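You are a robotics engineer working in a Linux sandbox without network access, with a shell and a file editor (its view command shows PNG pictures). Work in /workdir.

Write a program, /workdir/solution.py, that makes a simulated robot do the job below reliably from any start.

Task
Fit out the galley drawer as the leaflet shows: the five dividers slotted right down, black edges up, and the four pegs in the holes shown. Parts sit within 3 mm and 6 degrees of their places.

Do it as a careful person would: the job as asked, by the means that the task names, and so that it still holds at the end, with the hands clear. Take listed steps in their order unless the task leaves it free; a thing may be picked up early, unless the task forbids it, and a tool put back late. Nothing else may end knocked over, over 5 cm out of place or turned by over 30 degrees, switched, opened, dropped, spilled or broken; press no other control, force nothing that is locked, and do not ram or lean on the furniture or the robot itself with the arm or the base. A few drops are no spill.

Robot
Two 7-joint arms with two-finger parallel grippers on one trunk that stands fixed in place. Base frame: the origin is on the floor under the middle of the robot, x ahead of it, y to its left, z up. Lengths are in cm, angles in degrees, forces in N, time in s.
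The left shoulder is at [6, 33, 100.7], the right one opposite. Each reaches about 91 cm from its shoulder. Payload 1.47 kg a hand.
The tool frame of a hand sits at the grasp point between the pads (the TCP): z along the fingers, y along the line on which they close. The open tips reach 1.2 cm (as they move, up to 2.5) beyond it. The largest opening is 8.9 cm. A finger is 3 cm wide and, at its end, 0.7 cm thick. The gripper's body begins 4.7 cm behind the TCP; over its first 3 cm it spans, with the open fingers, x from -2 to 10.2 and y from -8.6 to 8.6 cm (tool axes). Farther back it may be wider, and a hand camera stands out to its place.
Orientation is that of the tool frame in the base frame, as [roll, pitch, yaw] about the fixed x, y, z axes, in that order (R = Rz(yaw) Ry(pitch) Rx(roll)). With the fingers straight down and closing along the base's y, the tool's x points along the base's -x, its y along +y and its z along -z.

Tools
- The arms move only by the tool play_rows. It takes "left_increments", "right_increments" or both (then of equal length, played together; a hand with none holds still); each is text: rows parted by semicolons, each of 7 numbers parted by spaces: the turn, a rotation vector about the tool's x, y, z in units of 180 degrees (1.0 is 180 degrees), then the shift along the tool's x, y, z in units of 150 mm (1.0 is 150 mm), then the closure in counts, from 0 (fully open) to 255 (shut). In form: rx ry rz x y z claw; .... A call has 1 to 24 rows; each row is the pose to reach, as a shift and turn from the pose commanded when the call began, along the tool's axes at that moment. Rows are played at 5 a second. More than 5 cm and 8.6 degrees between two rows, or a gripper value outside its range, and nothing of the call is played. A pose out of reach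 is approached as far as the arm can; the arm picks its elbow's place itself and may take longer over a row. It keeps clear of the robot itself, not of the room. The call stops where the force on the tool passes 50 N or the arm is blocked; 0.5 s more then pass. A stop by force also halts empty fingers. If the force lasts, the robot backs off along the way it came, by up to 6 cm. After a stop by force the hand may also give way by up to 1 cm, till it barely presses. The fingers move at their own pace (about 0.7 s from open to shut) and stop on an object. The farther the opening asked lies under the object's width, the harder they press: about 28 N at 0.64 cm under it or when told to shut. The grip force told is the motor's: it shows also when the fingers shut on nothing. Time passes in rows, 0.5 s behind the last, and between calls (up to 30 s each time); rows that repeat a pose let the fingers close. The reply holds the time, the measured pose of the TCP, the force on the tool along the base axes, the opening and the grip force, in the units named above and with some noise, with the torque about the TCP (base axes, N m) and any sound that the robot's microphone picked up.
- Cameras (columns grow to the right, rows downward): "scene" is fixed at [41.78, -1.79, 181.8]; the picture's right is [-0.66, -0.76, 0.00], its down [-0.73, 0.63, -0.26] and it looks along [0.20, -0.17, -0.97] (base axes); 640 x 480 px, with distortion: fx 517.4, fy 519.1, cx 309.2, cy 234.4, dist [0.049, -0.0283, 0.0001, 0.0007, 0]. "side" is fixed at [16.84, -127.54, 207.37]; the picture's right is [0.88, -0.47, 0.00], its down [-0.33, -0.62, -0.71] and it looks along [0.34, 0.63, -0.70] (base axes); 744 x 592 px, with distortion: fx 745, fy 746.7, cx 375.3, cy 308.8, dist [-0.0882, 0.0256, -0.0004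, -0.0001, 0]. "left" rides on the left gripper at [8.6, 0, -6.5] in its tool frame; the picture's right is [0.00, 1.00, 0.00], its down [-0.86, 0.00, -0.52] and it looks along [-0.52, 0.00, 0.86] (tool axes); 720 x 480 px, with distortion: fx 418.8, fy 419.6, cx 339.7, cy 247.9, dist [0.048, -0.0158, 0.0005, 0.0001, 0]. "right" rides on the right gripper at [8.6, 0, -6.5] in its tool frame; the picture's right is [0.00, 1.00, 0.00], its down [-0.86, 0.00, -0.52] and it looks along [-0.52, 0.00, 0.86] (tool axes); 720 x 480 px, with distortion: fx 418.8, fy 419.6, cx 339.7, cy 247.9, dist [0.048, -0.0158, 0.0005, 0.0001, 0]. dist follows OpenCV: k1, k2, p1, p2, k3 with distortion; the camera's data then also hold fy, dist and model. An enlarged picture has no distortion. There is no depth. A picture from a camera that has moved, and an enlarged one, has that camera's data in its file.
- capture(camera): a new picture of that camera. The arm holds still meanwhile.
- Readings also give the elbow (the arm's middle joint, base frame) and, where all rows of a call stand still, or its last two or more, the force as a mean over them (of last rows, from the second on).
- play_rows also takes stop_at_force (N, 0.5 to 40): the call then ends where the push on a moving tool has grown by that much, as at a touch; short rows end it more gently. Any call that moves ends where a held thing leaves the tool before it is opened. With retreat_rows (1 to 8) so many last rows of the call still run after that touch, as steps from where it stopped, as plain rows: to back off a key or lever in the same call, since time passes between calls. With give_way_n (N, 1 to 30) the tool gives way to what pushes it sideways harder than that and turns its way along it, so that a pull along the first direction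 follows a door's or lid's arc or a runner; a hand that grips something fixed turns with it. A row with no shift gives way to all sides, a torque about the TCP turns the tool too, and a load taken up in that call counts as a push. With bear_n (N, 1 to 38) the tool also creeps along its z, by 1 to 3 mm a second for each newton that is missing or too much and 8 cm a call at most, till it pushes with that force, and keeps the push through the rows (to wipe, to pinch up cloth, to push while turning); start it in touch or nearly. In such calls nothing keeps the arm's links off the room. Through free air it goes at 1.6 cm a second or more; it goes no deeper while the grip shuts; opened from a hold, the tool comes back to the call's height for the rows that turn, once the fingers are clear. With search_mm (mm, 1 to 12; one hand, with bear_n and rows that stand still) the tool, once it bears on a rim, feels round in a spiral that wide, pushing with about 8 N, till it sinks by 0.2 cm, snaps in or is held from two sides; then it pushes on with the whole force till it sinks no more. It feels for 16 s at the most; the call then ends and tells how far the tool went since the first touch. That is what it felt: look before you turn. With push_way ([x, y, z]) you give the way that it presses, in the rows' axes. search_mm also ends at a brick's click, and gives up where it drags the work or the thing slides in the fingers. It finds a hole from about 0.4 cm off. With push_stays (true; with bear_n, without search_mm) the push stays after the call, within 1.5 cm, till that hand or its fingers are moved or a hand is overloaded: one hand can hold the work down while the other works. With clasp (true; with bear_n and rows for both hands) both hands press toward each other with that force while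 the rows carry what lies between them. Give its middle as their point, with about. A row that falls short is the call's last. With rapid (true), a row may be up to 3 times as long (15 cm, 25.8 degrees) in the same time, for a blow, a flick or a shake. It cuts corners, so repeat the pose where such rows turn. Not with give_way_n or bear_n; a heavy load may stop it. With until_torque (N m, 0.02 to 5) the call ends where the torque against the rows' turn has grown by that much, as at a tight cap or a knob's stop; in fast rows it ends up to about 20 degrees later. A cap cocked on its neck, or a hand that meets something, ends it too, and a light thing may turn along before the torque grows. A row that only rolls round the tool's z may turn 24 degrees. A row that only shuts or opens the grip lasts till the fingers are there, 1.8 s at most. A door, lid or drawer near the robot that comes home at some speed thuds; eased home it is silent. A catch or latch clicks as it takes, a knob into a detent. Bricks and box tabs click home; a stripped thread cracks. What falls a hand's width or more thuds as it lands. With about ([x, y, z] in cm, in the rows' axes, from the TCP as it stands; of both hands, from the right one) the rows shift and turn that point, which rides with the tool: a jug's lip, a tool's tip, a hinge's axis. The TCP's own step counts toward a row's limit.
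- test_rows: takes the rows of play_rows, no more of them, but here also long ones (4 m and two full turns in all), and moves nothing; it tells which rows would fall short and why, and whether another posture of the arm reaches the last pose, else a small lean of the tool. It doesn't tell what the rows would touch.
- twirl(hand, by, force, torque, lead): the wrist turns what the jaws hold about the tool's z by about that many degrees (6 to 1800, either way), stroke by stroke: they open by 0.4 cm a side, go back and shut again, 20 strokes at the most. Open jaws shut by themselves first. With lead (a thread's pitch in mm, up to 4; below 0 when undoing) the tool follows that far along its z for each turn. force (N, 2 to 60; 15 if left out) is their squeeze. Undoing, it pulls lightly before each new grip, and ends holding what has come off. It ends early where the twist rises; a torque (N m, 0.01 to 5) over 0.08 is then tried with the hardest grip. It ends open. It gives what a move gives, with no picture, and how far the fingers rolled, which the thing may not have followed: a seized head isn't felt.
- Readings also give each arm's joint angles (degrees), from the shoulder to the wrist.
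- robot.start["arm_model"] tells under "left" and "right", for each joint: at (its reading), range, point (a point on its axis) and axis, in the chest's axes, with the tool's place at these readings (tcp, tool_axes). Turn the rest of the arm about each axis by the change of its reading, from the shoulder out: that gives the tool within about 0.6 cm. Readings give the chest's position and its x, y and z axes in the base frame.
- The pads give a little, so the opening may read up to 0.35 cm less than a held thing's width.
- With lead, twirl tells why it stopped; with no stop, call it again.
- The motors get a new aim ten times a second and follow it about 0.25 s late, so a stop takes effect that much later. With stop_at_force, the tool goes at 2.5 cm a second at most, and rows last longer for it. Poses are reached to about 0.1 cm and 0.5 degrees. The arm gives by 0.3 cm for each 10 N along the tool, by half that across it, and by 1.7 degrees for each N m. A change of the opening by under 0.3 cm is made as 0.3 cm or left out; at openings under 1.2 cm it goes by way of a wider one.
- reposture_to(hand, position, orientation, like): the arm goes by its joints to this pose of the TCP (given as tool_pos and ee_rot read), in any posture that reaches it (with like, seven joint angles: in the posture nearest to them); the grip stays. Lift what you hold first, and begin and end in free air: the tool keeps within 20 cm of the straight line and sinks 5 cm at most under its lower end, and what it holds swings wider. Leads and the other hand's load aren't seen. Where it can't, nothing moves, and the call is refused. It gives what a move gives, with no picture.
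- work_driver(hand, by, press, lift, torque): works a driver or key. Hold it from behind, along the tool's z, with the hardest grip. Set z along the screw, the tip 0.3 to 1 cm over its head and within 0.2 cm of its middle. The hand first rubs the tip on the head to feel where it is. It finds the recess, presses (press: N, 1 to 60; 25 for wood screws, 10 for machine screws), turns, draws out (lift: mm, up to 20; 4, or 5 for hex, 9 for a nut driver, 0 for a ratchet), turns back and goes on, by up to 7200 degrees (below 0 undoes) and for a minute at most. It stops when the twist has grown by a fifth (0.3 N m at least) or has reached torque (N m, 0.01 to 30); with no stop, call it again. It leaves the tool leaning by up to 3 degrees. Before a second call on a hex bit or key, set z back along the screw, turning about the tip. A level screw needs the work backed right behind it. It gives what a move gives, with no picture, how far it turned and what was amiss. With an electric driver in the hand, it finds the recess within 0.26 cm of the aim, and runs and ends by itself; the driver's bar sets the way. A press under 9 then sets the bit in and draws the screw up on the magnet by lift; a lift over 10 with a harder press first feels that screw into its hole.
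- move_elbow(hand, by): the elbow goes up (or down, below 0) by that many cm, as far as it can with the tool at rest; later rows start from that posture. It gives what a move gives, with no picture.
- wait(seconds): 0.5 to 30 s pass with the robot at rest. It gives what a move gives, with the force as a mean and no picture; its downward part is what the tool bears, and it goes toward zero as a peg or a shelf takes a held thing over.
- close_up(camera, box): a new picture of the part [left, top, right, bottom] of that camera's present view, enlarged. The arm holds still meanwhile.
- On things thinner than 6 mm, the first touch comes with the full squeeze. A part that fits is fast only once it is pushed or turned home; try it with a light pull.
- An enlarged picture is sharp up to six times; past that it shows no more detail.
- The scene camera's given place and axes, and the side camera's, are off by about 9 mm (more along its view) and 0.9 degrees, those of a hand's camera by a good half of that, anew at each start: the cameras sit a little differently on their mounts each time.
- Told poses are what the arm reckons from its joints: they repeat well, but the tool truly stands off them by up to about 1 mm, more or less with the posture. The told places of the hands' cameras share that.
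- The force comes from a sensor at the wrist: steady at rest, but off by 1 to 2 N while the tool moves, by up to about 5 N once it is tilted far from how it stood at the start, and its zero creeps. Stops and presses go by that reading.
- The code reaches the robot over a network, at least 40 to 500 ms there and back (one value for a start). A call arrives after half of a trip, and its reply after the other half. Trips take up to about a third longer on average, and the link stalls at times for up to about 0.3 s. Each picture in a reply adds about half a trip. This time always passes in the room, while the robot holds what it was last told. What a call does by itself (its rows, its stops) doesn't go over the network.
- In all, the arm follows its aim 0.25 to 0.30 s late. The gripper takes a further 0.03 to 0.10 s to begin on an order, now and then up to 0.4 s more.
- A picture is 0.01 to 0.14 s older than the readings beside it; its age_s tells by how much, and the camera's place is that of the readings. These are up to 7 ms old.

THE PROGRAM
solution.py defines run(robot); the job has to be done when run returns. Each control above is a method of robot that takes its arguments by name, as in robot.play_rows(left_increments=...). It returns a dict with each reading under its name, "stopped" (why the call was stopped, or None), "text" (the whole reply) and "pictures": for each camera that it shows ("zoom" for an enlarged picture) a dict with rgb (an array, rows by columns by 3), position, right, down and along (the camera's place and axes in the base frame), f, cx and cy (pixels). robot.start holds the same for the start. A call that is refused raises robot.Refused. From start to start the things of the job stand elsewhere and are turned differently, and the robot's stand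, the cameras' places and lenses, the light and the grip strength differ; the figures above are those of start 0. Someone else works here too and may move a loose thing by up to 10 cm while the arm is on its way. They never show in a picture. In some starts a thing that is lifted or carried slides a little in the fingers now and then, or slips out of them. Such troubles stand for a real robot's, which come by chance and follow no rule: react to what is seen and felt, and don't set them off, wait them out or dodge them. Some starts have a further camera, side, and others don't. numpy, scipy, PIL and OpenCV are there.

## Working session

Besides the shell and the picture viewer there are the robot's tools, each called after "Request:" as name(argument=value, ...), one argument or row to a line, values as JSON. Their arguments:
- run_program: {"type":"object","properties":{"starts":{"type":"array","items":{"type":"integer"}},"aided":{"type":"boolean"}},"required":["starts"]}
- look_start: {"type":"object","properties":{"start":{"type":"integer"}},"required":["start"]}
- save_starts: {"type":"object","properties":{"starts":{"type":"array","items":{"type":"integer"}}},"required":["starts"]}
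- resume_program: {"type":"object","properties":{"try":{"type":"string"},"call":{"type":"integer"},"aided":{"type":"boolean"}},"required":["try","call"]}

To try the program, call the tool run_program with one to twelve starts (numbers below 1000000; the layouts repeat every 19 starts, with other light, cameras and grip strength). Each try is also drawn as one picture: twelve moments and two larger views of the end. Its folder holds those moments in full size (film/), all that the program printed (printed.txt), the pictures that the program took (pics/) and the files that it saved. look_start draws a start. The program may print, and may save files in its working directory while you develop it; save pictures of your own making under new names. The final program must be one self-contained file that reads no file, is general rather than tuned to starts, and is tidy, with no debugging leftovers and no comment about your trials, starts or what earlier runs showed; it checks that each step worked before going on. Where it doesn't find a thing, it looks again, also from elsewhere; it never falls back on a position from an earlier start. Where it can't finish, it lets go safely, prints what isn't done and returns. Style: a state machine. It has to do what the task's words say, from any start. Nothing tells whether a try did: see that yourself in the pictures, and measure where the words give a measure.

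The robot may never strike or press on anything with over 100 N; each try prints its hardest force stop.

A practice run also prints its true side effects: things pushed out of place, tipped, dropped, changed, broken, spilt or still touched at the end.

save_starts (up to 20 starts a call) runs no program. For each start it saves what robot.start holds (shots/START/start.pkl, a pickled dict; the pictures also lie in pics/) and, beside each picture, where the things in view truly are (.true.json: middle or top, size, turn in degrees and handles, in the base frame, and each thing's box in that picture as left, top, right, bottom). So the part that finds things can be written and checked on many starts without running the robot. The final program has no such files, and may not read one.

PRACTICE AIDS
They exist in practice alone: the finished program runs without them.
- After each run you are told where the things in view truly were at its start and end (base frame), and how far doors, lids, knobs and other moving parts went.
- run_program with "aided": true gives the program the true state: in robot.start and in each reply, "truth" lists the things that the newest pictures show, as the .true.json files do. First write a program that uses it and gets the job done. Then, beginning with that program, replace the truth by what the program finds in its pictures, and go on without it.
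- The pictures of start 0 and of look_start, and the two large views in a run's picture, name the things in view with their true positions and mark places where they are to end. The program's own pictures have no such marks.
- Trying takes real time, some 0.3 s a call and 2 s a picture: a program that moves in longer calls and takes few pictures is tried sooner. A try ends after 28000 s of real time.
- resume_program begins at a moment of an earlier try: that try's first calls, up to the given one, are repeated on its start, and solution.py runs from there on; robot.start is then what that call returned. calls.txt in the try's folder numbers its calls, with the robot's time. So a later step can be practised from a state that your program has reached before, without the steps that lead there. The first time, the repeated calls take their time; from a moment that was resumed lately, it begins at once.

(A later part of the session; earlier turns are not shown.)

Request:
run_program(
  starts=[1,2,3,5,7,9],
)

```text
start 1: the program ran to its end; ended at 1094 s after 644 calls; force stops 0; side effects: none; picture: runs/017_start1/film.png
truly, at the start (base frame, cm): galley drawer middle [71.5, 12.1, 77.9], turned -90.0 degrees; cross divider middle [73.5, 47.4, 76.9], turned -12.0 degrees; cross divider middle [72.5, 42.5, 76.9], turned -12.0 degrees; cross divider middle [71.4, 37.7, 76.9], turned -12.0 degrees; comb divider middle [72.0, -13.0, 76.9], turned 0.0 degrees; comb divider middle [72.0, -18.0, 76.9], turned 0.0 degrees; bowl peg middle [56.3, -18.9, 77.5], turned -137.0 degrees; bowl peg middle [70.1, -33.2, 77.5], turned -102.0 degrees; bowl peg middle [66.0, -31.8, 77.5], turned -90.0 degrees; bowl peg middle [88.8, -24.5, 77.5], turned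 8.0 degrees
truly, at the end (base frame, cm): galley drawer middle [70.0, 11.7, 77.9], turned -89.0 degrees; cross divider middle [71.1, 13.8, 78.1], turned 1.0 degrees; cross divider middle [71.2, 7.8, 78.1], turned 1.0 degrees; cross divider middle [71.3, 1.8, 78.1], turned 1.0 degrees; comb divider middle [67.6, 5.4, 78.1], turned -89.0 degrees; comb divider middle [74.8, 5.4, 78.1], turned -89.0 degrees; bowl peg middle [74.8, 25.3, 78.1], turned 174.0 degrees; bowl peg middle [66.9, 25.2, 78.1], turned -10.0 degrees; bowl peg middle [75.0, 18.3, 78.1], turned -29.0 degrees; bowl peg middle [67.0, 18.2, 78.1], turned 99.0 degrees
261s pick: cross slip
688s carry: peg slip
END t=1093 cpu=146 setbacks=2 open=0

start 2: the program ran to its end; ended at 1583 s after 869 calls; force stops 0; side effects: none; picture: runs/017_start2/film.png
truly, at the start (base frame, cm): galley drawer middle [72.3, 9.8, 77.9], turned -87.0 degrees; cross divider middle [66.6, 47.6, 76.9], turned 5.0 degrees; cross divider middle [67.1, 42.6, 76.9], turned 5.0 degrees; cross divider middle [67.5, 37.7, 76.9], turned 5.0 degrees; comb divider middle [72.0, -13.0, 76.9], turned 0.0 degrees; comb divider middle [72.0, -18.0, 76.9], turned 0.0 degrees; bowl peg middle [60.6, -30.1, 77.5], turned -108.0 degrees; bowl peg middle [72.1, -33.0, 77.5], turned -38.0 degrees; bowl peg middle [75.0, -24.3, 78.3], turned -90.0 degrees; bowl peg middle [88.3, -25.1, 75.0], turned -92.0 degrees; parts board middle [67.1, 42.6, 74.9], turned -85.0 degrees
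truly, at the end (base frame, cm): galley drawer middle [64.4, 9.9, 77.9], turned -94.0 degrees; cross divider middle [65.5, 11.9, 78.1], turned -4.0 degrees; cross divider middle [65.2, 5.9, 78.1], turned -4.0 degrees; cross divider middle [64.7, -0.2, 78.1], turned -4.0 degrees; comb divider middle [72.0, -13.0, 76.9], turned 0.0 degrees; comb divider middle [71.4, -18.0, 77.6], turned 0.0 degrees; bowl peg middle [60.6, -30.1, 77.5], turned -108.0 degrees; bowl peg middle [72.1, -33.0, 77.5], turned -38.0 degrees; bowl peg middle [75.0, -24.3, 78.3], turned -90.0 degrees; bowl peg middle [88.3, -25.1, 75.0], turned -92.0 degrees; parts board middle [67.1, 42.6, 74.9], turned -85.0 degrees
182s pick: cross slip
303s carry: cross slip
416s pick: cross slip
597s carry: cross slip
778s carry: cross slip
985s carry: comb slip
1102s pick: comb is not where it was
1155s pick: comb is not where it was
1205s pick: comb is not where it was
1259s pick: comb is not where it was
1310s pick: comb is not where it was
1362s pick: comb is not where it was
1418s pick: comb is not where it was
1472s pick: comb is not where it was
1524s pick: comb is not where it was
1577s pick: comb is not where it was
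END t=1583 cpu=499 setbacks=16 open=6

start 3: the program ran to its end; ended at 1676 s after 835 calls; force stops 0; side effects: galley long0 on the floor; picture: runs/017_start3/film.png
truly, at the start (base frame, cm): galley drawer middle [72.9, 5.8, 77.9], turned -93.0 degrees; cross divider middle [75.2, 42.6, 76.9], turned 13.0 degrees; cross divider middle [76.3, 37.7, 76.9], turned 13.0 degrees; cross divider middle [77.4, 32.8, 76.9], turned 13.0 degrees; comb divider middle [73.8, -17.4, 76.9], turned 2.0 degrees; comb divider middle [74.0, -22.4, 76.9], turned 2.0 degrees; bowl peg middle [60.6, -38.7, 77.5], turned 99.0 degrees; bowl peg middle [68.7, -34.6, 77.5], turned 67.0 degrees; bowl peg middle [76.1, -35.3, 77.5], turned -95.0 degrees; bowl peg middle [80.1, -40.6, 77.5], turned 25.0 degrees
truly, at the end (base frame, cm): galley drawer middle [65.3, 5.6, 77.9], turned -94.0 degrees; cross divider middle [65.6, -4.5, 78.1], turned -4.0 degrees; cross divider middle [66.1, 1.5, 78.1], turned -4.0 degrees; cross divider middle [66.5, 7.5, 78.1], turned -4.0 degrees; comb divider middle [23.0, -49.4, 0.3], turned 172.0 degrees; comb divider middle [69.5, -1.1, 78.1], turned -94.0 degrees; bowl peg middle [60.6, -38.7, 77.5], turned 99.0 degrees; bowl peg middle [68.7, -34.6, 77.5], turned 67.0 degrees; bowl peg middle [76.1, -35.3, 77.5], turned -95.0 degrees; bowl peg middle [80.1, -40.6, 77.5], turned 25.0 degrees
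197s carry: cross slip
390s carry: cross slip
711s carry: comb slip
837s pick: right hand did not get hold of comb
913s hand_over: no clear way for left arm
916s hand_over: no clear way for left arm
919s hand_over: no clear way for left arm
1050s pick: right hand did not get hold of comb
1284s choose: no comb can be brought to its place
1368s pick: comb is not where it was
1419s pick: comb is not where it was
1472s pick: comb is not where it was
1524s pick: comb is not where it was
1576s pick: comb is not where it was
1629s pick: comb is not where it was
1673s pick: comb is not where it was
END t=1676 cpu=931 setbacks=16 open=5

start 5: the program did not end by itself; ended at 10846 s after 4776 calls; force stops 0; side effects: none; picture: runs/017_start5/film.png
truly, at the start (base frame, cm): galley drawer middle [73.1, 10.7, 77.9], turned -84.0 degrees; cross divider middle [74.7, 44.2, 76.9], turned -1.0 degrees; cross divider middle [74.7, 39.2, 76.9], turned -1.0 degrees; cross divider middle [74.6, 34.2, 76.9], turned -1.0 degrees; comb divider middle [72.0, -13.0, 76.9], turned 0.0 degrees; comb divider middle [72.0, -18.0, 76.9], turned 0.0 degrees; bowl peg middle [56.5, -15.6, 77.5], turned 46.0 degrees; bowl peg middle [65.2, -30.9, 75.0], turned -179.0 degrees; bowl peg middle [69.9, -30.9, 77.5], turned -139.0 degrees; bowl peg middle [90.7, -24.6, 77.5], turned -167.0 degrees; parts board middle [72.0, -18.5, 74.9], turned -90.0 degrees
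truly, at the end (base frame, cm): galley drawer middle [65.4, 10.7, 77.9], turned -84.0 degrees; cross divider middle [66.9, 6.9, 78.1], turned 6.0 degrees; cross divider middle [67.5, 0.9, 78.1], turned 6.0 degrees; cross divider middle [66.3, 12.9, 78.1], turned -174.0 degrees; comb divider middle [59.9, -42.0, 76.5], turned 0.0 degrees; comb divider middle [72.0, -18.1, 76.9], turned 0.0 degrees; bowl peg middle [56.5, -15.6, 77.5], turned 46.0 degrees; bowl peg middle [65.2, -30.9, 75.0], turned -179.0 degrees; bowl peg middle [69.9, -30.9, 77.5], turned -139.0 degrees; bowl peg middle [90.7, -24.6, 77.5], turned -167.0 degrees; parts board middle [72.0, -18.6, 74.9], turned -90.0 degrees
494s carry: cross slip
906s carry: cross slip
1256s hand_over: no clear way for right arm
1259s hand_over: no clear way for right arm
1262s hand_over: no clear way for right arm
1616s hand_over: cross slip
2061s carry: comb slip

start 7: the program ran to its end; ended at 1711 s after 995 calls; force stops 0; side effects: none; picture: runs/017_start7/film.png
truly, at the start (base frame, cm): galley drawer middle [67.9, 11.0, 77.9], turned -88.0 degrees; cross divider middle [75.9, 48.5, 76.9], turned -28.0 degrees; cross divider middle [73.6, 44.1, 76.9], turned -28.0 degrees; cross divider middle [71.2, 39.7, 76.9], turned -28.0 degrees; comb divider middle [72.0, -13.0, 76.9], turned 0.0 degrees; comb divider middle [72.0, -18.0, 76.9], turned 0.0 degrees; bowl peg middle [57.5, -25.0, 77.5], turned 13.0 degrees; bowl peg middle [66.9, -31.4, 77.5], turned -54.0 degrees; bowl peg middle [83.3, -34.8, 77.5], turned 134.0 degrees; bowl peg middle [79.3, -29.0, 77.5], turned 4.0 degrees
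truly, at the end (base frame, cm): galley drawer middle [60.1, 9.2, 77.9], turned -88.0 degrees; cross divider middle [61.1, 11.3, 78.1], turned 2.0 degrees; cross divider middle [61.2, 5.3, 78.1], turned 2.0 degrees; cross divider middle [61.4, -0.7, 78.1], turned 2.0 degrees; comb divider middle [57.7, 2.8, 78.1], turned -88.0 degrees; comb divider middle [64.9, 3.0, 78.1], turned -88.0 degrees; bowl peg middle [67.9, 24.5, 76.6], turned 92.0 degrees; bowl peg middle [64.7, 22.9, 78.1], turned 21.0 degrees; bowl peg middle [56.7, 22.7, 78.1], turned -127.0 degrees; bowl peg middle [64.9, 15.9, 78.1], turned 81.0 degrees; parts board middle [73.5, 44.1, 74.9], turned -118.0 degrees
326s carry: cross slip
673s carry: peg slip
823s insert: peg touched something over drawer
850s insert: peg touched something over drawer
874s insert: peg touched something over drawer
1051s insert: peg touched something over drawer
1081s insert: peg touched something over drawer
1107s insert: peg touched something over drawer
1281s insert: peg touched something over drawer
1308s insert: peg touched something over drawer
1465s carry: peg slip
1635s choose: no peg can be brought to its place
GIVE UP [('peg', [69.1, 24.5, 76.6], 90)]
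END t=1710 cpu=354 setbacks=12 open=1

start 9: the program ran to its end; ended at 482 s after 286 calls; force stops 0; side effects: none; picture: runs/017_start9/film.png
truly, at the start (base frame, cm): galley drawer middle [67.8, -2.7, 77.9], turned -91.0 degrees; cross divider middle [70.3, 33.3, 76.9], turned 16.0 degrees; cross divider middle [71.7, 28.5, 76.9], turned 16.0 degrees; cross divider middle [73.0, 23.7, 76.9], turned 16.0 degrees; comb divider middle [69.8, -29.5, 76.9], turned -9.0 degrees; comb divider middle [69.0, -34.5, 76.9], turned -9.0 degrees; bowl peg middle [77.3, -50.9, 77.5], turned 48.0 degrees; bowl peg middle [65.1, -40.2, 78.3], turned -99.0 degrees; bowl peg middle [69.5, -47.9, 75.0], turned 171.0 degrees; bowl peg middle [85.1, -29.8, 77.5], turned 46.0 degrees; parts board middle [71.7, 28.5, 74.9], turned -74.0 degrees
truly, at the end (base frame, cm): galley drawer middle [67.8, -2.7, 77.9], turned -91.0 degrees; cross divider middle [68.7, -12.7, 78.1], turned -1.0 degrees; cross divider middle [71.3, 16.2, 77.1], turned -1.0 degrees; cross divider middle [68.8, -6.7, 78.1], turned -1.0 degrees; comb divider middle [69.8, -29.5, 76.9], turned -9.0 degrees; comb divider middle [69.0, -34.5, 76.9], turned -9.0 degrees; bowl peg middle [77.3, -50.9, 77.5], turned 48.0 degrees; bowl peg middle [65.1, -40.2, 78.3], turned -99.0 degrees; bowl peg middle [69.5, -47.9, 75.0], turned 171.0 degrees; bowl peg middle [85.1, -29.8, 77.5], turned 46.0 degrees; parts board middle [68.9, -35.0, 74.9], turned -99.0 degrees
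155s carry: cross slip
321s carry: cross slip
466s choose: no cross can be brought to its place
GIVE UP [('cro', [71.2, 16.3, 77.3], 34)]
END t=482 cpu=210 setbacks=3 open=7
```

```bash
cd /workdir; cat > st <<'E'
#!/bin/bash
# st run start from to  : state-level log
awk -v a=${3:-0} -v b=${4:-99999} '$1>=a && $1<=b' /workdir/runs/$(printf %03d $1)_start$2/log.txt | grep -E "${G:-STATE (pick|hand_over|set_down|move|insert)|missing|!!|DROP}" | sed 's/  */ /g; s/\[ /[/g; s/ \]/]/g; s/ divider//; s/ in the drawer//; s/\(missing#[0-9]* [0-9]*s\) \[\([0-9]*\)[0-9, ]*, \([0-9]*\)\]/\1 v\2-\3/; s/peg\[[^]]*\] t[01] [0-9/]*//g; s/  */ /g' | cut -c1-${W:-230}
E
chmod +x st; ls runs/017_start5; ./st 17 2 0 1210; echo; ./st 17 3 0 1420
```

```text
calls.txt
film
film.png
pics
printed.txt
solution.py
 121.4 missing#4 11s v18-22 cro[66.7 47.6 77.] t0 242/261/3 com[72. -18. 76.9] t1 245/272/4 cro[67.5 37.6 77.] t0 224/248/3 cro[67.1 42.7 77.] t0 221/248/3 com[72. -13. 76.9] t0 223/254/4 peg[88.2 -25.2 75.1] t90 235/298/4
 121.4 STATE move_drawer left None cost 3.0 tool [4.6 -12.15 6.43] [0.31 -0. -0.95] W2.7 [73.4 9.9 74.1] t0
 165.4 STATE pick left cross at (10, 0) cost 1.5 tool [-0.39 0. 2.56] [0.31 -0. -0.95] W0.6 [67.5 37.6 77.] t0
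 181.6 !! pick: the cross has slipped from the fingers
 252.8 missing#10 35s v31-45 cro[66.7 47.7 77.] t1 686/729/11 cro[67.1 42.7 76.9] t0 607/653/13 cro[67.4 37.7 77.] t0 600/650/13 com[72. -18. 77.] t0 224/228/5 com[72. -13. 76.9] t0 150/152/5 peg[88.3 -25.2 75.1] t90 261/298/4 
 252.8 STATE pick left cross at (10, 0) cost 1.5 tool [0.39 0. 2.56] [-0.31 -0. -0.95] W0.6 [67.4 37.7 77.] t0
 300.2 DROP cross 0 [66.64 36.55 84.14]
 302.8 !! carry: the cross has slipped from the fingers
 373.8 missing#14 59s v49-63 cro[66.7 47.7 76.9] t1 682/733/11 cro[67.1 42.7 76.9] t0 609/653/13 com[72. -18. 76.9] t0 211/213/5 com[72. -13. 76.9] t0 159/165/5 peg[88.2 -25.2 75.1] t89 254/298/4 cro[66.7 36.5 78.3] t0 524/578/12
 373.8 STATE pick left cross at (10, 0) cost 1.2 tool [-0.39 0. 2.56] [0.31 -0. -0.95] W0.6 [66.7 36.5 78.3] t0
 416.0 !! pick: the cross has slipped from the fingers
 489.9 missing#18 56s v67-81 cro[66.7 47.7 76.9] t1 685/731/11 cro[67.1 42.7 76.9] t0 608/661/13 com[72. -18. 76.9] t0 220/222/5 com[72. -13. 76.9] t0 148/153/5 peg[88.2 -25.2 75.1] t90 247/298/4 cro[66.6 36.9 78.4] t0 496/540/13
 489.9 STATE pick left cross at (10, 0) cost 1.2 tool [0.39 0. 2.56] [-0.31 -0. -0.95] W0.6 [66.6 36.9 78.4] t0
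 538.1 STATE insert
 574.3 STATE pick left cross at (4, 0) cost 1.5 tool [0.39 0. 2.56] [-0.31 -0. -0.95] W0.6 [67.1 42.7 76.9] t0
 594.9 DROP cross 1 [64.5 6.16 89.03]
 597.2 !! carry: the cross has slipped from the fingers
 669.0 missing#29 57s v100-114 com[72. -18. 76.9] t1 670/684/14 com[72. -13. 76.9] t0 574/592/13 cro[66.7 47.7 76.9] t1 201/214/3 peg[88.2 -25.1 75.1] t90 507/633/10 cro[64.1 5.8 81.2] t17 909/1042/14
 669.0 STATE pick left cross at (4, 0) cost 1.3 tool [-0.65 0. 2.5] [0.53 -0. -0.85] W0.6 [64.1 5.8 81.2] t17
 717.8 STATE insert
 755.4 STATE pick left cross at (-2, 0) cost 1.4 tool [-1.2 0. 2.68] [0. -0. -1.] W0.6 [66.7 47.7 76.9] t1
 775.7 DROP cross 0 [66.36 48.17 83.55]
 778.3 !! carry: the cross has slipped from the fingers
 847.2 missing#38 51s v129-143 com[72. -18. 76.9] t0 221/225/6 com[72. -13. 76.9] t0 167/171/5 peg[88.2 -25.2 75.1] t90 254/298/4 cro[66.5 45.3 76.3] t90 377/416/13
 847.2 STATE pick left cross at (-2, 0) cost 8.2 tool [-0.86 -2.33 0.] [-0.26 0.97 -0.] W5.0 GRAZE [66.5 45.3 76.3] t90
 893.7 STATE hand_over
 928.4 STATE insert
 964.3 STATE pick left comb at (6.38, 3.6) cost 12.7 tool [-4.43 0. 2.41] [0.71 -0. -0.71] W0.6 [72. -18. 76.9] t0
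 982.2 DROP comb 1 [71.89 -18.01 84.15]
 984.8 !! carry: the comb has slipped from the fingers
1064.0 missing#48 28s v162-176 com[72. -12.9 76.9] t0 409/414/11 com[71.5 -17.9 77.1] t1 377/517/8 peg[88.2 -25.1 75.2] t90 739/864/12 
1064.0 STATE pick left comb at (6.38, 3.6) cost 12.4 tool [-4.43 0. 2.41] [0.71 -0. -0.71] W0.6 [71.5 -17.9 77.1] t1
1102.2 !! pick: the comb is not where it was
1130.6 missing#52 11s v180-184 com[71.6 -17.7 77.] t0 152/165/3 com[72. -12.9 76.9] t0 119/121/3 peg[88.2 -25.2 75.2] t90 252/298/4 
1130.6 STATE pick left comb at (6.38, 3.6) cost 12.5 tool [-4.43 0. 2.41] [0.71 -0. -0.71] W0.6 [71.6 -17.7 77.] t0
1154.8 !! pick: the comb is not where it was
1182.6 missing#56 10s v188-192 com[72. -13. 76.9] t1 137/139/4 com[71.6 -17.8 77.] t1 142/153/3 peg[88.2 -25.2 75.2] t90 246/298/4 
1182.6 STATE pick left comb at (6.38, 3.6) cost 12.5 tool [-4.43 0. 2.41] [0.71 -0. -0.71] W0.6 [71.6 -17.8 77.] t1
1205.2 !! pick: the comb is not where it was

 127.0 missing#4 11s v18-22 com[74. -22.4 76.8] t1 291/303/4 com[73.9 -17.4 76.8] t0 239/264/4 cro[77.4 32.8 76.8] t0 216/226/3 cro[76.3 37.7 76.8] t0 214/226/3 cro[75.2 42.6 76.9] t0 201/226/3 
 127.0 STATE move_drawer right None cost 3.8 tool [5. -12.15 6.49] [0. -0. -1.] W2.7 [73.9 5.8 73.9] t0
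 168.4 STATE pick left cross at (10, 0) cost 1.7 tool [-1.59 0. 2.56] [0.31 -0. -0.95] W0.6 [75.2 42.6 76.9] t0
 193.7 DROP cross 1 [71.97 10.85 87.94]
 197.0 !! carry: the cross has slipped from the fingers
 272.7 missing#10 64s v31-45 com[73.9 -17.4 76.8] t1 523/539/13 com[74.1 -22.4 76.8] t1 460/467/12 cro[77.3 32.8 76.8] t0 387/411/11 cro[76.2 37.7 76.8] t0 186/201/7 cro[71.7 10.9 81.4] t19 1088/1129/14
 272.7 STATE pick left cross at (10, 0) cost 1.4 tool [0.65 0. 2.5] [-0.53 -0. -0.85] W0.6 [71.7 10.9 81.4] t19
 324.5 STATE insert
 363.4 STATE pick left cross at (4, 0) cost 1.7 tool [0.39 0. 2.56] [-0.31 -0. -0.95] W0.6 [76.2 37.7 76.8] t0
 387.2 DROP cross 1 [65.2 1.97 89.93]
 389.7 !! carry: the cross has slipped from the fingers
 465.1 missing#19 85s v60-74 com[73.9 -17.4 76.7] t1 614/642/14 com[74.1 -22.4 76.8] t1 558/561/14 cro[77.3 32.8 76.8] t0 150/157/4 cro[64.6 1.1 81.1] t17 939/1065/14
 465.1 STATE pick left cross at (4, 0) cost 1.4 tool [-0.65 0. 2.5] [0.53 -0. -0.85] W0.6 [64.6 1.1 81.1] t17
 514.6 STATE insert
 556.3 STATE pick left cross at (-2, 0) cost 1.7 tool [0.39 0. 2.56] [-0.31 -0. -0.95] W0.6 [77.3 32.8 76.8] t0
 576.9 STATE insert
 628.6 STATE pick right comb at (6.38, 3.6) cost 6.0 tool [1.2 0. 2.68] [0. -0. -1.] W0.6 [74.1 -22.4 76.8] t1
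 651.5 STATE insert
 688.0 STATE pick right comb at (6.38, -3.6) cost 4.2 tool [0. 0. 2.68] [0. -0. -1.] W0.6 [73.9 -17.4 76.7] t1
 708.4 DROP comb 0 [72.74 -18.84 83.91]
 711.1 !! carry: the comb has slipped from the fingers
 788.2 missing#40 58s v115-129 com[72.8 -21.9 76.1] t89 1151/1336/14
 788.2 STATE pick right comb at (6.38, -3.6) cost 8.9 tool [-6. 2.02 -0.] [0. -1. 0.] W5.0 GRAZE [72.8 -21.9 76.1] t89
 837.2 !! pick: the right hand did not get hold of the comb
 864.0 missing#44 23s v133-137 com[73. -24. 76.2] t88 336/354/4
 864.0 STATE pick right comb at (6.38, -3.6) cost 9.0 tool [-6. 2.02 -0.] [0. -1. 0.] W5.0 GRAZE [73. -24. 76.2] t88
 907.2 STATE hand_over
 912.6 !! hand_over: no clear way for the left arm
 912.6 STATE hand_over
 916.0 !! hand_over: no clear way for the left arm
 916.0 STATE hand_over
 919.3 !! hand_over: no clear way for the left arm
 919.3 STATE set_down
1004.7 missing#48 26s v141-155 com[60.1 -50.1 74.4] t84 956/1248/11 
1004.7 STATE pick right comb at (6.38, -3.6) cost 9.2 tool [-6. 2.02 -0.] [0. -1. 0.] W5.0 GRAZE [60.1 -50.1 74.4] t84
1050.4 !! pick: the right hand did not get hold of the comb
1077.5 missing#52 31s v159-163 
1132.7 missing#55 71s v159-169 
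1207.6 missing#58 123s v159-177 
1284.2 missing#61 175s v159-185 
1284.2 !! choose: no comb can be brought to its place
1338.5 missing#64 20s v186-190 com[42.9 -45.4 80.5] t150 112/174/2
1338.5 STATE pick right comb at (6.38, -3.6) cost 8.2 tool [-3.6 -0. -2.68] [0. 0. 1.] W0.6 [42.9 -45.4 80.5] t150
1367.5 !! pick: the comb is not where it was
1389.8 missing#68 20s v194-198 com[42.7 -45.4 80.6] t150 113/171/2
1389.8 STATE pick right comb at (6.38, -3.6) cost 8.2 tool [-2.01 -0. -2.56] [-0.31 0. 0.95] W0.6 [42.7 -45.4 80.6] t150
1418.6 !! pick: the comb is not where it was
```

```bash
cd /workdir && wc -l runs/017_start5/calls.txt; tail -25 runs/017_start5/calls.txt | cut -c1-150; cat runs/017_start5/printed.txt | tail
```

```text
4595 runs/017_start5/calls.txt
4571 10808.8 s reposture_to
4572 10810.1 s wait
4573 10810.4 s capture
4574 10813.4 s reposture_to
4575 10815.4 s reposture_to
4576 10816.7 s wait
4577 10817.0 s capture
4578 10819.1 s reposture_to
4579 10821.0 s reposture_to
4580 10822.3 s wait
4581 10822.6 s capture
4582 10825.0 s reposture_to
4583 10827.2 s reposture_to
4584 10829.0 s reposture_to
4585 10831.6 s reposture_to
4586 10832.9 s wait
4587 10833.2 s capture
4588 10836.5 s reposture_to
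4589 10838.9 s reposture_to
4590 10840.1 s wait
4591 10840.4 s capture
4592 10842.6 s reposture_to
4593 10844.6 s reposture_to
4594 10845.9 s wait
4595 10846.2 s capture
494s carry: cross slip
906s carry: cross slip
1256s hand_over: no clear way for right arm
1259s hand_over: no clear way for right arm
1262s hand_over: no clear way for right arm
1616s hand_over: cross slip
2061s carry: comb slip
```

```bash
cd /workdir && ls && wc -l mod/* && cat build.sh && cat mod/60_job.py
```

```text
build.sh
dev.py
ed.py
lg
mod
mod_bak1
mod_bak2
pics
runs
shots
solution.py
src
st
start0
tmp
util.py
   170 mod/10_geometry.py
   239 mod/20_arm.py
   312 mod/30_things.py
   453 mod/40_vision.py
   501 mod/50_planner.py
   521 mod/60_job.py
    82 mod/90_debug.py
  2278 total
#!/bin/bash
cd /workdir
if [ "$1" = final ]; then cat mod/[0-8]*.py > solution.py; else cat mod/[0-8]*.py mod/90_debug.py $1 > solution.py; fi
python -c "import ast;ast.parse(open('solution.py').read())" && wc -l solution.py
# ------------------------------------------------------------------------------------------ job

class Job:
    """The state machine. Each state is a method that returns the next state."""

    MOST_SETBACKS = 14

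    def __init__(self, robot):
        self.rig, self.world = Rig(robot), World()
        self.hands = self.rig.hands
        self.planner = Planner(self.world, self.hands)
        self.seats, self.spare_seats = divider_seats(), []
        self.calibrated = self.checked = self.helped = False
        self.drawer_shift = pose()
        self.plan = self.grasp = self.seat_turn = self.drawer_goal = self.lost_at = None
        self.setbacks = self.setbacks_with_part = 0

    def run(self):
        state = self.survey
        while state:
            try:
                state = state()
            except Setback as setback:
                print(f"{state.__name__}: {setback}")
                self.setbacks += 1
                if isinstance(setback, Slip):
                    self.lost_at = setback.spot
                    self.world.parts.remove(setback.part)
                state = self.recover if self.setbacks < self.MOST_SETBACKS else self.finish

    # ---- moving

    def travel(self, hand, *goals):
        """Brings an arm to the first of these postures to which there is a clear way."""
        for goal in goals:
            for _ in range(3):
                route = [] if abs(goal - hand.joints).max() < 1.5 else self.planner.route(hand, goal)
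                if route is None:
                    break
                if not route or self.rig.repose_by(hand, *route):
                    return
        raise Setback(f"no clear way for the {hand.name} arm")

    def travel_to(self, hand, tool, like=None):
        obstacles = self.world.obstacles(hand.part)
        postures = [self.planner.posture(hand, tool, obstacles, near) for near in (like, hand.joints)]
        self.travel(hand, *(joints for joints in postures if joints is not None))

    def park(self, *hands):
        """Brings arms to rest; one whose way is barred goes after the other."""
        hands = list(hands or self.hands.values())
        if len(hands) > 1 and not self.planner.route(hands[0], self.planner.rest(hands[0])):
            hands.reverse()
        for hand in hands:
            self.travel(hand, self.planner.rest(hand))

    def aim(self, hand, points, heading, tilt, distance):
        """Points a hand's camera at something; tells whether that could be done."""
        if hand.claw:
            self.rig.grip(hand, FULL_OPENING)
        try:
            self.travel(hand, *islice(self.planner.viewpoints(hand, points, heading, tilt, distance), 3))
        except Setback:
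            return False
        self.rig.settle()
        return True

    def withdraw(self, hand, grasp, play):
        """Opens the fingers and draws them back the way they came."""
        hand.part = None
        self.rig.grip(hand, grasp.width + play)
        if not self.rig.slide(hand, hand.tool @ inverse(grasp.tool) @ grasp.back, 0.6, touch=12):
            raise Setback("the hand caught on something as it drew back")

    # ---- looking

    def fixed_views(self, *things):
        points = joined(things).corners().reshape(-1, 3) if things else None
        return [self.rig.look(name, points) for name in self.rig.fixed]

    def heading_to(self, hand, point):
        return angle_about(Z, X, point - hand.arm.shoulder)

    def overviews(self, *wishes):
        """Views from high above, each wished as (hand, x, y, swing, tilt), as far as they can be had."""
        views = []
        for name, x, y, swing, tilt in wishes:
            hand, spot = self.hands[name], np.array([x, y, self.world.table + 3])
            self.park(self.planner.other(hand))
            if self.aim(hand, spot[None], self.heading_to(hand, spot) + swing, tilt, 39):
                views.append(self.rig.look(name))
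        return views

    def views_around(self, spot):
        """Views of a spot on the table from all cameras and several sides."""
        self.park()
        corners = np.r_[spot[:2], self.world.table + 3] + 24 * ring(4) @ spin(Z, 45)
        return [self.rig.look(name, corners) for name in self.rig.fixed] + self.overviews(*(
            (name, *spot[:2], *way) for name in HANDS for way in ((-45, 10), (45, 10), (0, 35))))

    def rounds_of_views(self):
        """Views of where things are expected; then more and more, as long as they are asked for."""
        self.park()
        middle = self.world.drawer.position[1] / 2 + self.setbacks % 3 - 1
        views = self.fixed_views() + self.overviews(
            ("left", 70, middle + 30, 0, 15), ("right", 68, middle - 28, 40, 15),
            ("right", 72, middle - 42, -30, 15))
        if self.lost_at is not None:
            views += self.views_around(self.lost_at)
        if not self.open_seats() or self.lost_at is not None:
            self.park()
            views += self.fixed_views(self.world.drawer)
        yield views
        yield self.overviews(("right", 60, -52, 0, 15), ("right", 85, -25, 0, 25),
                             ("right", 70, -5, 0, 10), ("left", 70, -5, 0, 10),
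                             ("left", 85, 20, 0, 25), ("left", 65, 52, 0, 15))
        yield self.views_around(self.world.drawer.position)
        yield self.views_around(np.array([70, middle - 35]))

    def locate_drawer(self, views):
        """Fits the drawer where it was last; if it has been moved, searches for it."""
        world = self.world
        drawer, last = world.drawer, world.drawer.pose
        if fit(views, {drawer: drawer.freedom()}, world.things(), 0.25)[drawer].share < 0.7:
            drawer.pose = last
            if measure(views, drawer, world.things()).share < 0.6:
                found = search(Drawer, views, world.table, [world.leaflet])
                drawer.pose = found.pose if found else last
                if not found:
                    raise Setback("the drawer is not to be seen")
        world.put_drawer(drawer.pose)

    def check_seats(self, views, *parts):
        """Measures parts that should be in their seats; one that is seen not to be loses it."""
        drawer = self.world.drawer
        freedoms = {part: part.freedom(Seat.PLAY) for part in parts}
        agreements = fit(views, {drawer: drawer.freedom(), **freedoms}, self.world.things(), 0.2)
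        for part in parts:
            seen = agreements[part]
            if seen.expected >= 12 and not (seen.share > 0.5 and part.seat.holds(part, drawer)):
                part.seat, part.play = None, part.LOOSE_PLAY
        self.world.put_drawer(drawer.pose)
        return all(part.seat for part in parts)

    # ---- states: finding things

    def survey(self):
        """Finds the drawer and the leaflet roughly."""
        world = self.world
        self.park()
        views = [self.rig.look("scene")]
        for hand in (None, *self.hands.values()):
            if hand:
                views = self.overviews((hand.name, 72, 5 * SIDE[hand.name], 0, 15))
                self.park(hand)
            if views:
                world.drawer = search(Drawer, views, world.table) or world.drawer
            if views and world.drawer:
                leaflet = search(Leaflet, views, world.table, [world.drawer], 12, [1.5])
                if leaflet and leaflet.pose[0, 0] > 0.3:
                    world.leaflet = leaflet
                    return self.calibrate
        raise Setback("the drawer or the leaflet is not to be seen")

    def calibrate(self):
        """Solves for all cameras' errors from views of the drawer from many sides."""
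        world, drawer = self.world, self.world.drawer
        points = apply(drawer.pose, list(product((-14, 0, 10), (-7, 7), [3])))
        views = self.fixed_views(drawer)
        for hand in self.hands.values():
            for swing, tilt in ((50, 0), (0, 35), (0, -5), (-55, 30), (-100, 5)):
                if self.aim(hand, points, (swing - 10) * SIDE[hand.name], tilt, 32):
                    views.append(self.rig.look(hand.name))
            self.park(hand)
        views += self.fixed_views(drawer)
        usable = []
        for view in views:
            seen = search(Drawer, [view], world.table)
            if seen and seen.agreement.share > 0.75 and not apart(drawer.pose, seen.pose, 7, 10):
                view.slip = untwist(inverse(view.told) @ drawer.pose @ inverse(seen.pose) @ view.frame)
                usable.append(view)
        names = [view.camera.name for view in usable]
        if "scene" not in names or any(names.count(name) < 3 for name in HANDS):
            raise Setback("too few views show the drawer")
        fit(usable, {drawer: drawer.freedom((4, 4, 0.25, 0.05, 0.05, 5))}, reach=0.3, calibrate=True)
        if any((abs(view.slip) > 4 * view.camera.wobble).any()
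               or (abs(view.camera.offset) > 4.5 * view.camera.tolerance).any() for view in usable):
            for camera in self.rig.cameras.values():
                camera.forget()
            raise Setback("the views of the drawer do not agree")
        self.rig.fixed = {name: view for name, view in self.rig.fixed.items() if name in names}
        world.table, self.calibrated = drawer.position[2], True
        return self.read_leaflet

    def read_leaflet(self):
        """Reads from the leaflet which holes take the pegs."""
        world, leaflet = self.world, self.world.leaflet
        for source in ("scene", "right", "left"):
            if source == "scene":
                view = self.rig.look("scene", leaflet.boxes().corners()[0])
            else:
                spot = apply(leaflet.pose @ Leaflet.SHEET, [(0, -9, 7)])
                if not self.aim(self.hands[source], spot, 0, 45, 30):
                    continue
                view = self.rig.look(source)
                self.park()
            leaflet.pose = (search(Leaflet, [view], world.table, [world.drawer], 6, [1.5]) or leaflet).pose
            if fit([view], {leaflet: leaflet.freedom()}, [world.drawer])[leaflet].good:
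                holes = read_peg_holes(view, leaflet)
                if holes:
                    self.seats += [Seat(Peg, *hole) for hole in holes]
                    self.spare_seats = [Seat(Peg, *hole) for hole in Drawer.HOLES
                                        if hole not in holes and hole[0] > -13 and hole[1] <= 0]
                    return self.find_parts
        raise Setback("the leaflet cannot be read")

    def find_parts(self):
        """Checks the seated parts and finds all others, looking further while any is missing."""
        world, views, hints = self.world, [], []
        for more in self.rounds_of_views():
            views += more
            for view in views:
                view.explain([])
            self.locate_drawer(views)
            self.check_seats(views, *(part for part in world.parts if part.seat))
            hints += [part for part in world.parts if not part.seat]
            world.parts = [part for part in world.parts if part.seat]
            seats = self.open_seats()
            seated = [seat.kind(world.drawer.pose @ seat.frame, Seat.PLAY) for seat in seats]
            world.parts += find_missing(views, world.table, world.things(), hints + seated)
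            for part, seat in product(world.parts, seats):
                if not part.seat and seat.holds(part, world.drawer):
                    part.seat = seat
            world.put_drawer(world.drawer.pose)
            world.note_boards()
            if len(world.parts) == len(self.seats):
                self.lost_at = None
                break
        self.checked = True
        return self.choose

    # ---- states: deciding

    def open_seats(self):
        return [seat for seat in self.seats if all(part.seat is not seat for part in self.world.parts)]

    def loose(self, kind):
        return [part for part in self.world.parts if type(part) is kind and part.seat not in self.seats]

    def choose(self):
        """Plans the next part in the leaflet's order, a fallen one first, the drawer in reach."""
        seats, planner = self.open_seats(), self.planner
        if not seats:
            return self.put_drawer_back
        jobs = [job for kind in (Cross, Comb, Peg)
                for job in zip(self.loose(kind), (seat for seat in seats if seat.kind is kind))]
        home = self.world.drawer.pose @ inverse(self.drawer_shift)
        for goal in planner.handy_drawer_poses(home, jobs):
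            if self.plan_drawer_move(goal):
                return self.move_drawer
        kind = seats[0].kind
        free = [part for part in self.loose(kind) if not self.world.covered(part)]
        fallen = [part for part in free if self.world.astray(part)]
        for parts, seat in product((fallen, free), (seat for seat in seats if seat.kind is kind)):
            self.plan = cheapest(planner.pickup(part, part.pose, seat) for part in parts)
            if not self.plan and kind is Peg:
                self.plan = cheapest(planner.pickup_by_stage(part, seat, self.spare_seats)
                                     for part in parts if not part.seat)
            if self.plan:
                return self.pick
        raise Setback(f"no {kind.name} can be brought to its place")

    def plan_drawer_move(self, goal):
        self.plan, self.drawer_goal = self.planner.drawer_move(goal), goal
        return self.plan is not None

    # ---- states: handling

    def approach(self):
        """Brings the planned hand, open, to where it comes in from, and takes views there."""
        hand, (_, grasp, frame, joints) = self.plan.hand, self.plan.access
        self.checked = False
        self.park(self.planner.other(hand))
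        self.rig.grip(hand, grasp.width + PICK_PLAY)
        self.travel_to(hand, frame @ grasp.back, joints)
        self.rig.settle()
        return [self.rig.look(hand.name)] + self.fixed_views(self.plan.part)

    def close_on(self, hand, thing, frame, grasp):
        """Comes in along the fingers and shuts them; checks that the thing is between them."""
        self.rig.slide(hand, frame @ grasp.back)
        back = hand.tool
        goal = frame @ grasp.tool
        if self.rig.slide(hand, goal, 0.4, touch=8) or not apart(goal, hand.tool, 1.3 * grasp.graze, 5):
            self.rig.grip(hand, 0)
            if grasp.held.width - 0.3 < hand.opening < grasp.width + 0.35:
                return
            self.rig.grip(hand, grasp.width + PICK_PLAY)
        self.rig.slide(hand, back, 0.6)
        raise Setback(f"the {hand.name} hand did not get hold of the {thing.name}")

    def move_drawer(self):
        """Takes the drawer by a wall and slides it."""
        hand, grasp, drawer = self.plan.hand, self.plan.access.grasp, self.world.drawer
        planned = drawer.pose
        self.locate_drawer(self.approach())
        start = drawer.pose
        if length(start[:3, 3] - planned[:3, 3]) > 1:
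            return self.find_parts
        self.close_on(hand, drawer, start, grasp)
        self.rig.slide(hand, self.drawer_goal @ inverse(start) @ hand.tool, 0.3, touch=30)
        self.world.put_drawer(hand.tool @ inverse(grasp.tool))
        self.withdraw(hand, grasp, PICK_PLAY)
        self.park(hand)
        drawer.pose = pose(spin(Z, angle_about(Z, X, drawer.pose[:3, 0])),
                           np.r_[drawer.position[:2], self.world.table])
        self.locate_drawer(self.fixed_views(drawer))
        self.drawer_shift = self.drawer_shift @ inverse(start) @ drawer.pose
        if length(drawer.position - self.drawer_goal[:3, 3]) > 2:
            raise Setback("the drawer did not follow")
        return self.choose

    def pick(self):
        """Measures the part from close by, grips it and lifts it."""
        hand, part, (_, grasp, frame, _) = self.plan.hand, self.plan.part, self.plan.access
        views = self.approach()
        part.pose = frame
        if not measure(views, part, self.world.things()).good:
            raise Setback(f"the {part.name} is not where it was")
        self.close_on(hand, part, part.pose, grasp)
        if grasp.becomes:
            part.pose = hand.tool @ inverse(grasp.becomes.tool)
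        part.seat = None
        hand.take(part)
        self.grasp, self.setbacks_with_part = grasp.held, 0
        self.rig.slide(hand, shifted(hand.tool, LIFT * Z), 0.5, touch=15)
        return self.carry

    @property
    def holder(self):
        return next((hand for hand in self.hands.values() if hand.part), None)

    def present_grasp(self):
        """The grasp as the part now sits in the fingers."""
        tool = inverse(self.holder.hold)
        return self.grasp._replace(tool=tool, back=tool @ inverse(self.grasp.tool) @ self.grasp.back)

    def carry(self):
        """Brings the held part over its seat, or has it handed over if this grasp won't do."""
        hand, seat = self.holder, self.plan.seat
        ways = self.planner.seatings(hand, hand.part, seat, [self.present_grasp()], 0.15)
        if not ways:
            return self.hand_over
        self.park(self.planner.other(hand))
        self.travel_to(hand, shifted(ways[0].frame @ ways[0].grasp.tool, LIFT * Z), ways[0].joints)
        self.seat_turn = inverse(self.world.drawer.pose) @ ways[0].frame
        return self.insert

    def measure_held(self, hand, views, *others):
        """Fits the held part, and the other things with it, to the views."""
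        part = hand.part
        pad = hand.tool @ pose(position=1.3 * Z)
        freedoms = {thing: thing.freedom() for thing in others}
        freedoms[part] = pad, np.array((1, 0.2, 0.8, 8, 10, 5) if hand.opening > 3
                                       else (1.2, 0.05, 0.8, 0.3, 10, 0.3))
        trials = []
        for frame, trust in zip(part.look_alikes(), (1, 0.9)):
            part.pose = frame
            trials.append((trust * snap(views, part, freedoms[part], self.world.things()), part.pose))
        part.pose = max(trials, key=lambda trial: trial[0])[1]
        agreement = fit(views, freedoms, self.world.things(), 0.25)
        if not agreement[part].good:
            part.pose = hand.tool @ hand.hold
            raise Setback(f"the {part.name} is not seen in the fingers")
        hand.take(part)
        return agreement

    def hand_over(self):
        """Passes the held part to the other hand in the air."""
        giver = self.holder
        taker, part = self.planner.other(giver), giver.part
        self.park(taker)
        way = self.planner.handover(giver, part, self.present_grasp(), self.plan.seat)
        if not way:
            return self.set_down
        theirs, offer, ready = way
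        self.rig.grip(taker, theirs.width + PICK_PLAY)
        self.travel(giver, offer)
        self.travel(taker, ready)
        self.rig.settle()
        self.measure_held(giver, [self.rig.look(name) for name in HANDS] + self.fixed_views(part))
        self.close_on(taker, part, part.pose, theirs)
        mine, self.grasp = self.present_grasp(), theirs
        taker.take(part)
        self.withdraw(giver, mine, PICK_PLAY)
        self.park(giver)
        return self.carry

    def seat_views(self, hand, part):
        self.rig.settle()
        names = [hand.name] + [OTHER[hand.name]] * self.helped
        return [self.rig.look(name) for name in names] + self.fixed_views(self.world.drawer, part)

    def align(self, hand, height, aside=(0, 0, 0)):
        """Measures part and drawer in the same views, and brings the part true over its seat.

        Returns False where either has shifted so much that the way in must be planned anew.
        """
        drawer, part, hold = self.world.drawer, hand.part, hand.hold
        for _ in range(4):
            views, last = self.seat_views(hand, part), drawer.pose
            self.locate_drawer(views)
            if length(drawer.position - last[:3, 3]) > 1:
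                return False
            self.measure_held(hand, views, drawer)
            self.world.put_drawer(drawer.pose)
            slid = untwist(inverse(hold) @ hand.hold)
            if length(slid[:3]) > 0.4 or length(slid[3:]) > 3:
                return False
            goal = shifted(drawer.pose @ self.seat_turn, height * Z + aside)
            if type(part) is Peg:
                goal = part.stood_like(goal)
            feet = part.shape.corners()[-1, ::2]
            miss = apply(goal, feet) - apply(part.pose, feet)
            if not self.rig.slide(hand, goal @ inverse(hand.hold), 0.3, touch=8):
                raise Setback(f"the {part.name} touched something over the drawer")
            if abs(miss[:, :2]).max() < 0.2 and np.ptp(miss[:, 2]) < 0.3:
                break
        return True

    def insert(self):
        """Lowers the part into its seat and lets go; where it stands on a rim, tries close by."""
        hand, seat = self.holder, self.plan.seat
        part, helper = hand.part, self.planner.other(hand)
        goal = self.world.drawer.pose @ self.seat_turn
        natural = spin(Z, self.heading_to(helper, goal[:3, 3])) @ X
        across = hand.tool[:3, 1] * np.sign(dot(hand.tool[:3, 1], natural))
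        points = apply(shifted(goal, (part.ENTRY + 1) * Z), part.shape.corners().reshape(-1, 3))
        self.helped = self.aim(helper, points, angle_about(Z, X, across + natural), 35, 30)
        if type(part) is Peg and not self.align(hand, part.ENTRY + 1.5):
            return self.carry
        for aside in (0 * Z, 0 * Z, *0.14 * ring(4), *0.25 * ring(6)):
            if not self.align(hand, part.ENTRY + part.HOVER, aside):
                return self.carry
            above = hand.tool
            self.rig.slide(hand, shifted(above, (goal[2, 3] - 0.1 - part.position[2]) * Z), 0.15, touch=8)
            if part.position[2] - goal[2, 3] < 0.2:
                break
            self.rig.slide(hand, above, 0.4)
        else:
            raise Setback(f"the {part.name} does not go down")
        grasp = self.present_grasp()
        part.seat = seat
        self.world.put_drawer(self.world.drawer.pose)
        self.withdraw(hand, grasp, SEAT_PLAY)
        views = self.seat_views(hand, part)
        self.locate_drawer(views)
        if not self.check_seats(views, part):
            self.lost_at = part.position
            raise Setback(f"the {part.name} is not in its place")
        self.park(helper, hand)
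        return self.choose

    def put_drawer_back(self):
        """Undoes most of the drawer's shift, if it was large."""
        shift = untwist(self.drawer_shift)
        if length(shift[:3]) > 3 or abs(shift[5]) > 15:
            for share in (0.85, 0.7, 1.0):
                if self.plan_drawer_move(self.world.drawer.pose @ inverse(twist(shift * share))):
                    return self.move_drawer
        return self.finish if self.checked else self.find_parts

    def set_down(self):
        """Puts the held part on a free spot of the table."""
        hand = self.holder
        part, grasp = hand.part, self.present_grasp()
        self.park(self.planner.other(hand))
        access = self.planner.resting_place(hand, part, grasp)
        if access:
            self.travel_to(hand, shifted(access.frame @ grasp.tool, LIFT * Z), access.joints)
        self.let_go(hand)
        return self.find_parts

    def let_go(self, hand):
        """Lowers the held part till it touches something, and leaves it there."""
        part, grasp = hand.part, self.present_grasp()
        height = part.boxes().corners()[..., 2].min() - self.world.table
        self.rig.slide(hand, shifted(hand.tool, -(height + 0.3) * Z), 0.3, touch=5)
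        self.lost_at, part.play = part.position, part.LOOSE_PLAY
        self.withdraw(hand, grasp, PICK_PLAY)

    def recover(self):
        """Raises the hands; then goes on with the held part, or looks at everything anew."""
        for hand in self.hands.values():
            rise = self.world.table + (14 if hand.part else 19) - hand.tool[2, 3]
            if hand.tool[0, 3] > 45 and rise > 0:
                inward = unit((hand.arm.shoulder - hand.tool[:3, 3]) * (1, 1, 0))
                self.rig.slide(hand, shifted(hand.tool, min(rise, LIFT) * Z), 0.5, touch=10)
                if not hand.part and rise > LIFT:
                    self.rig.slide(hand, shifted(hand.tool, (rise - LIFT) * (Z + inward)), touch=10)
        if self.holder:
            self.setbacks_with_part += 1
            return self.carry if self.setbacks_with_part < 3 else self.set_down
        if not self.calibrated:
            return self.survey
        return self.find_parts if self.spare_seats else self.read_leaflet

    def finish(self):
        """Lets go of anything still held, clears the hands and tells what is not done."""
        for step in [self.set_down, lambda: self.holder and self.let_go(self.holder)] * bool(self.holder) + [self.park]:
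            try:
                step()
            except Setback as setback:
                print(f"finish: {setback}")
        for seat in self.open_seats():
            print(f"Not done: {seat}")
        return None


def run(robot):
    Job(robot).run()
```

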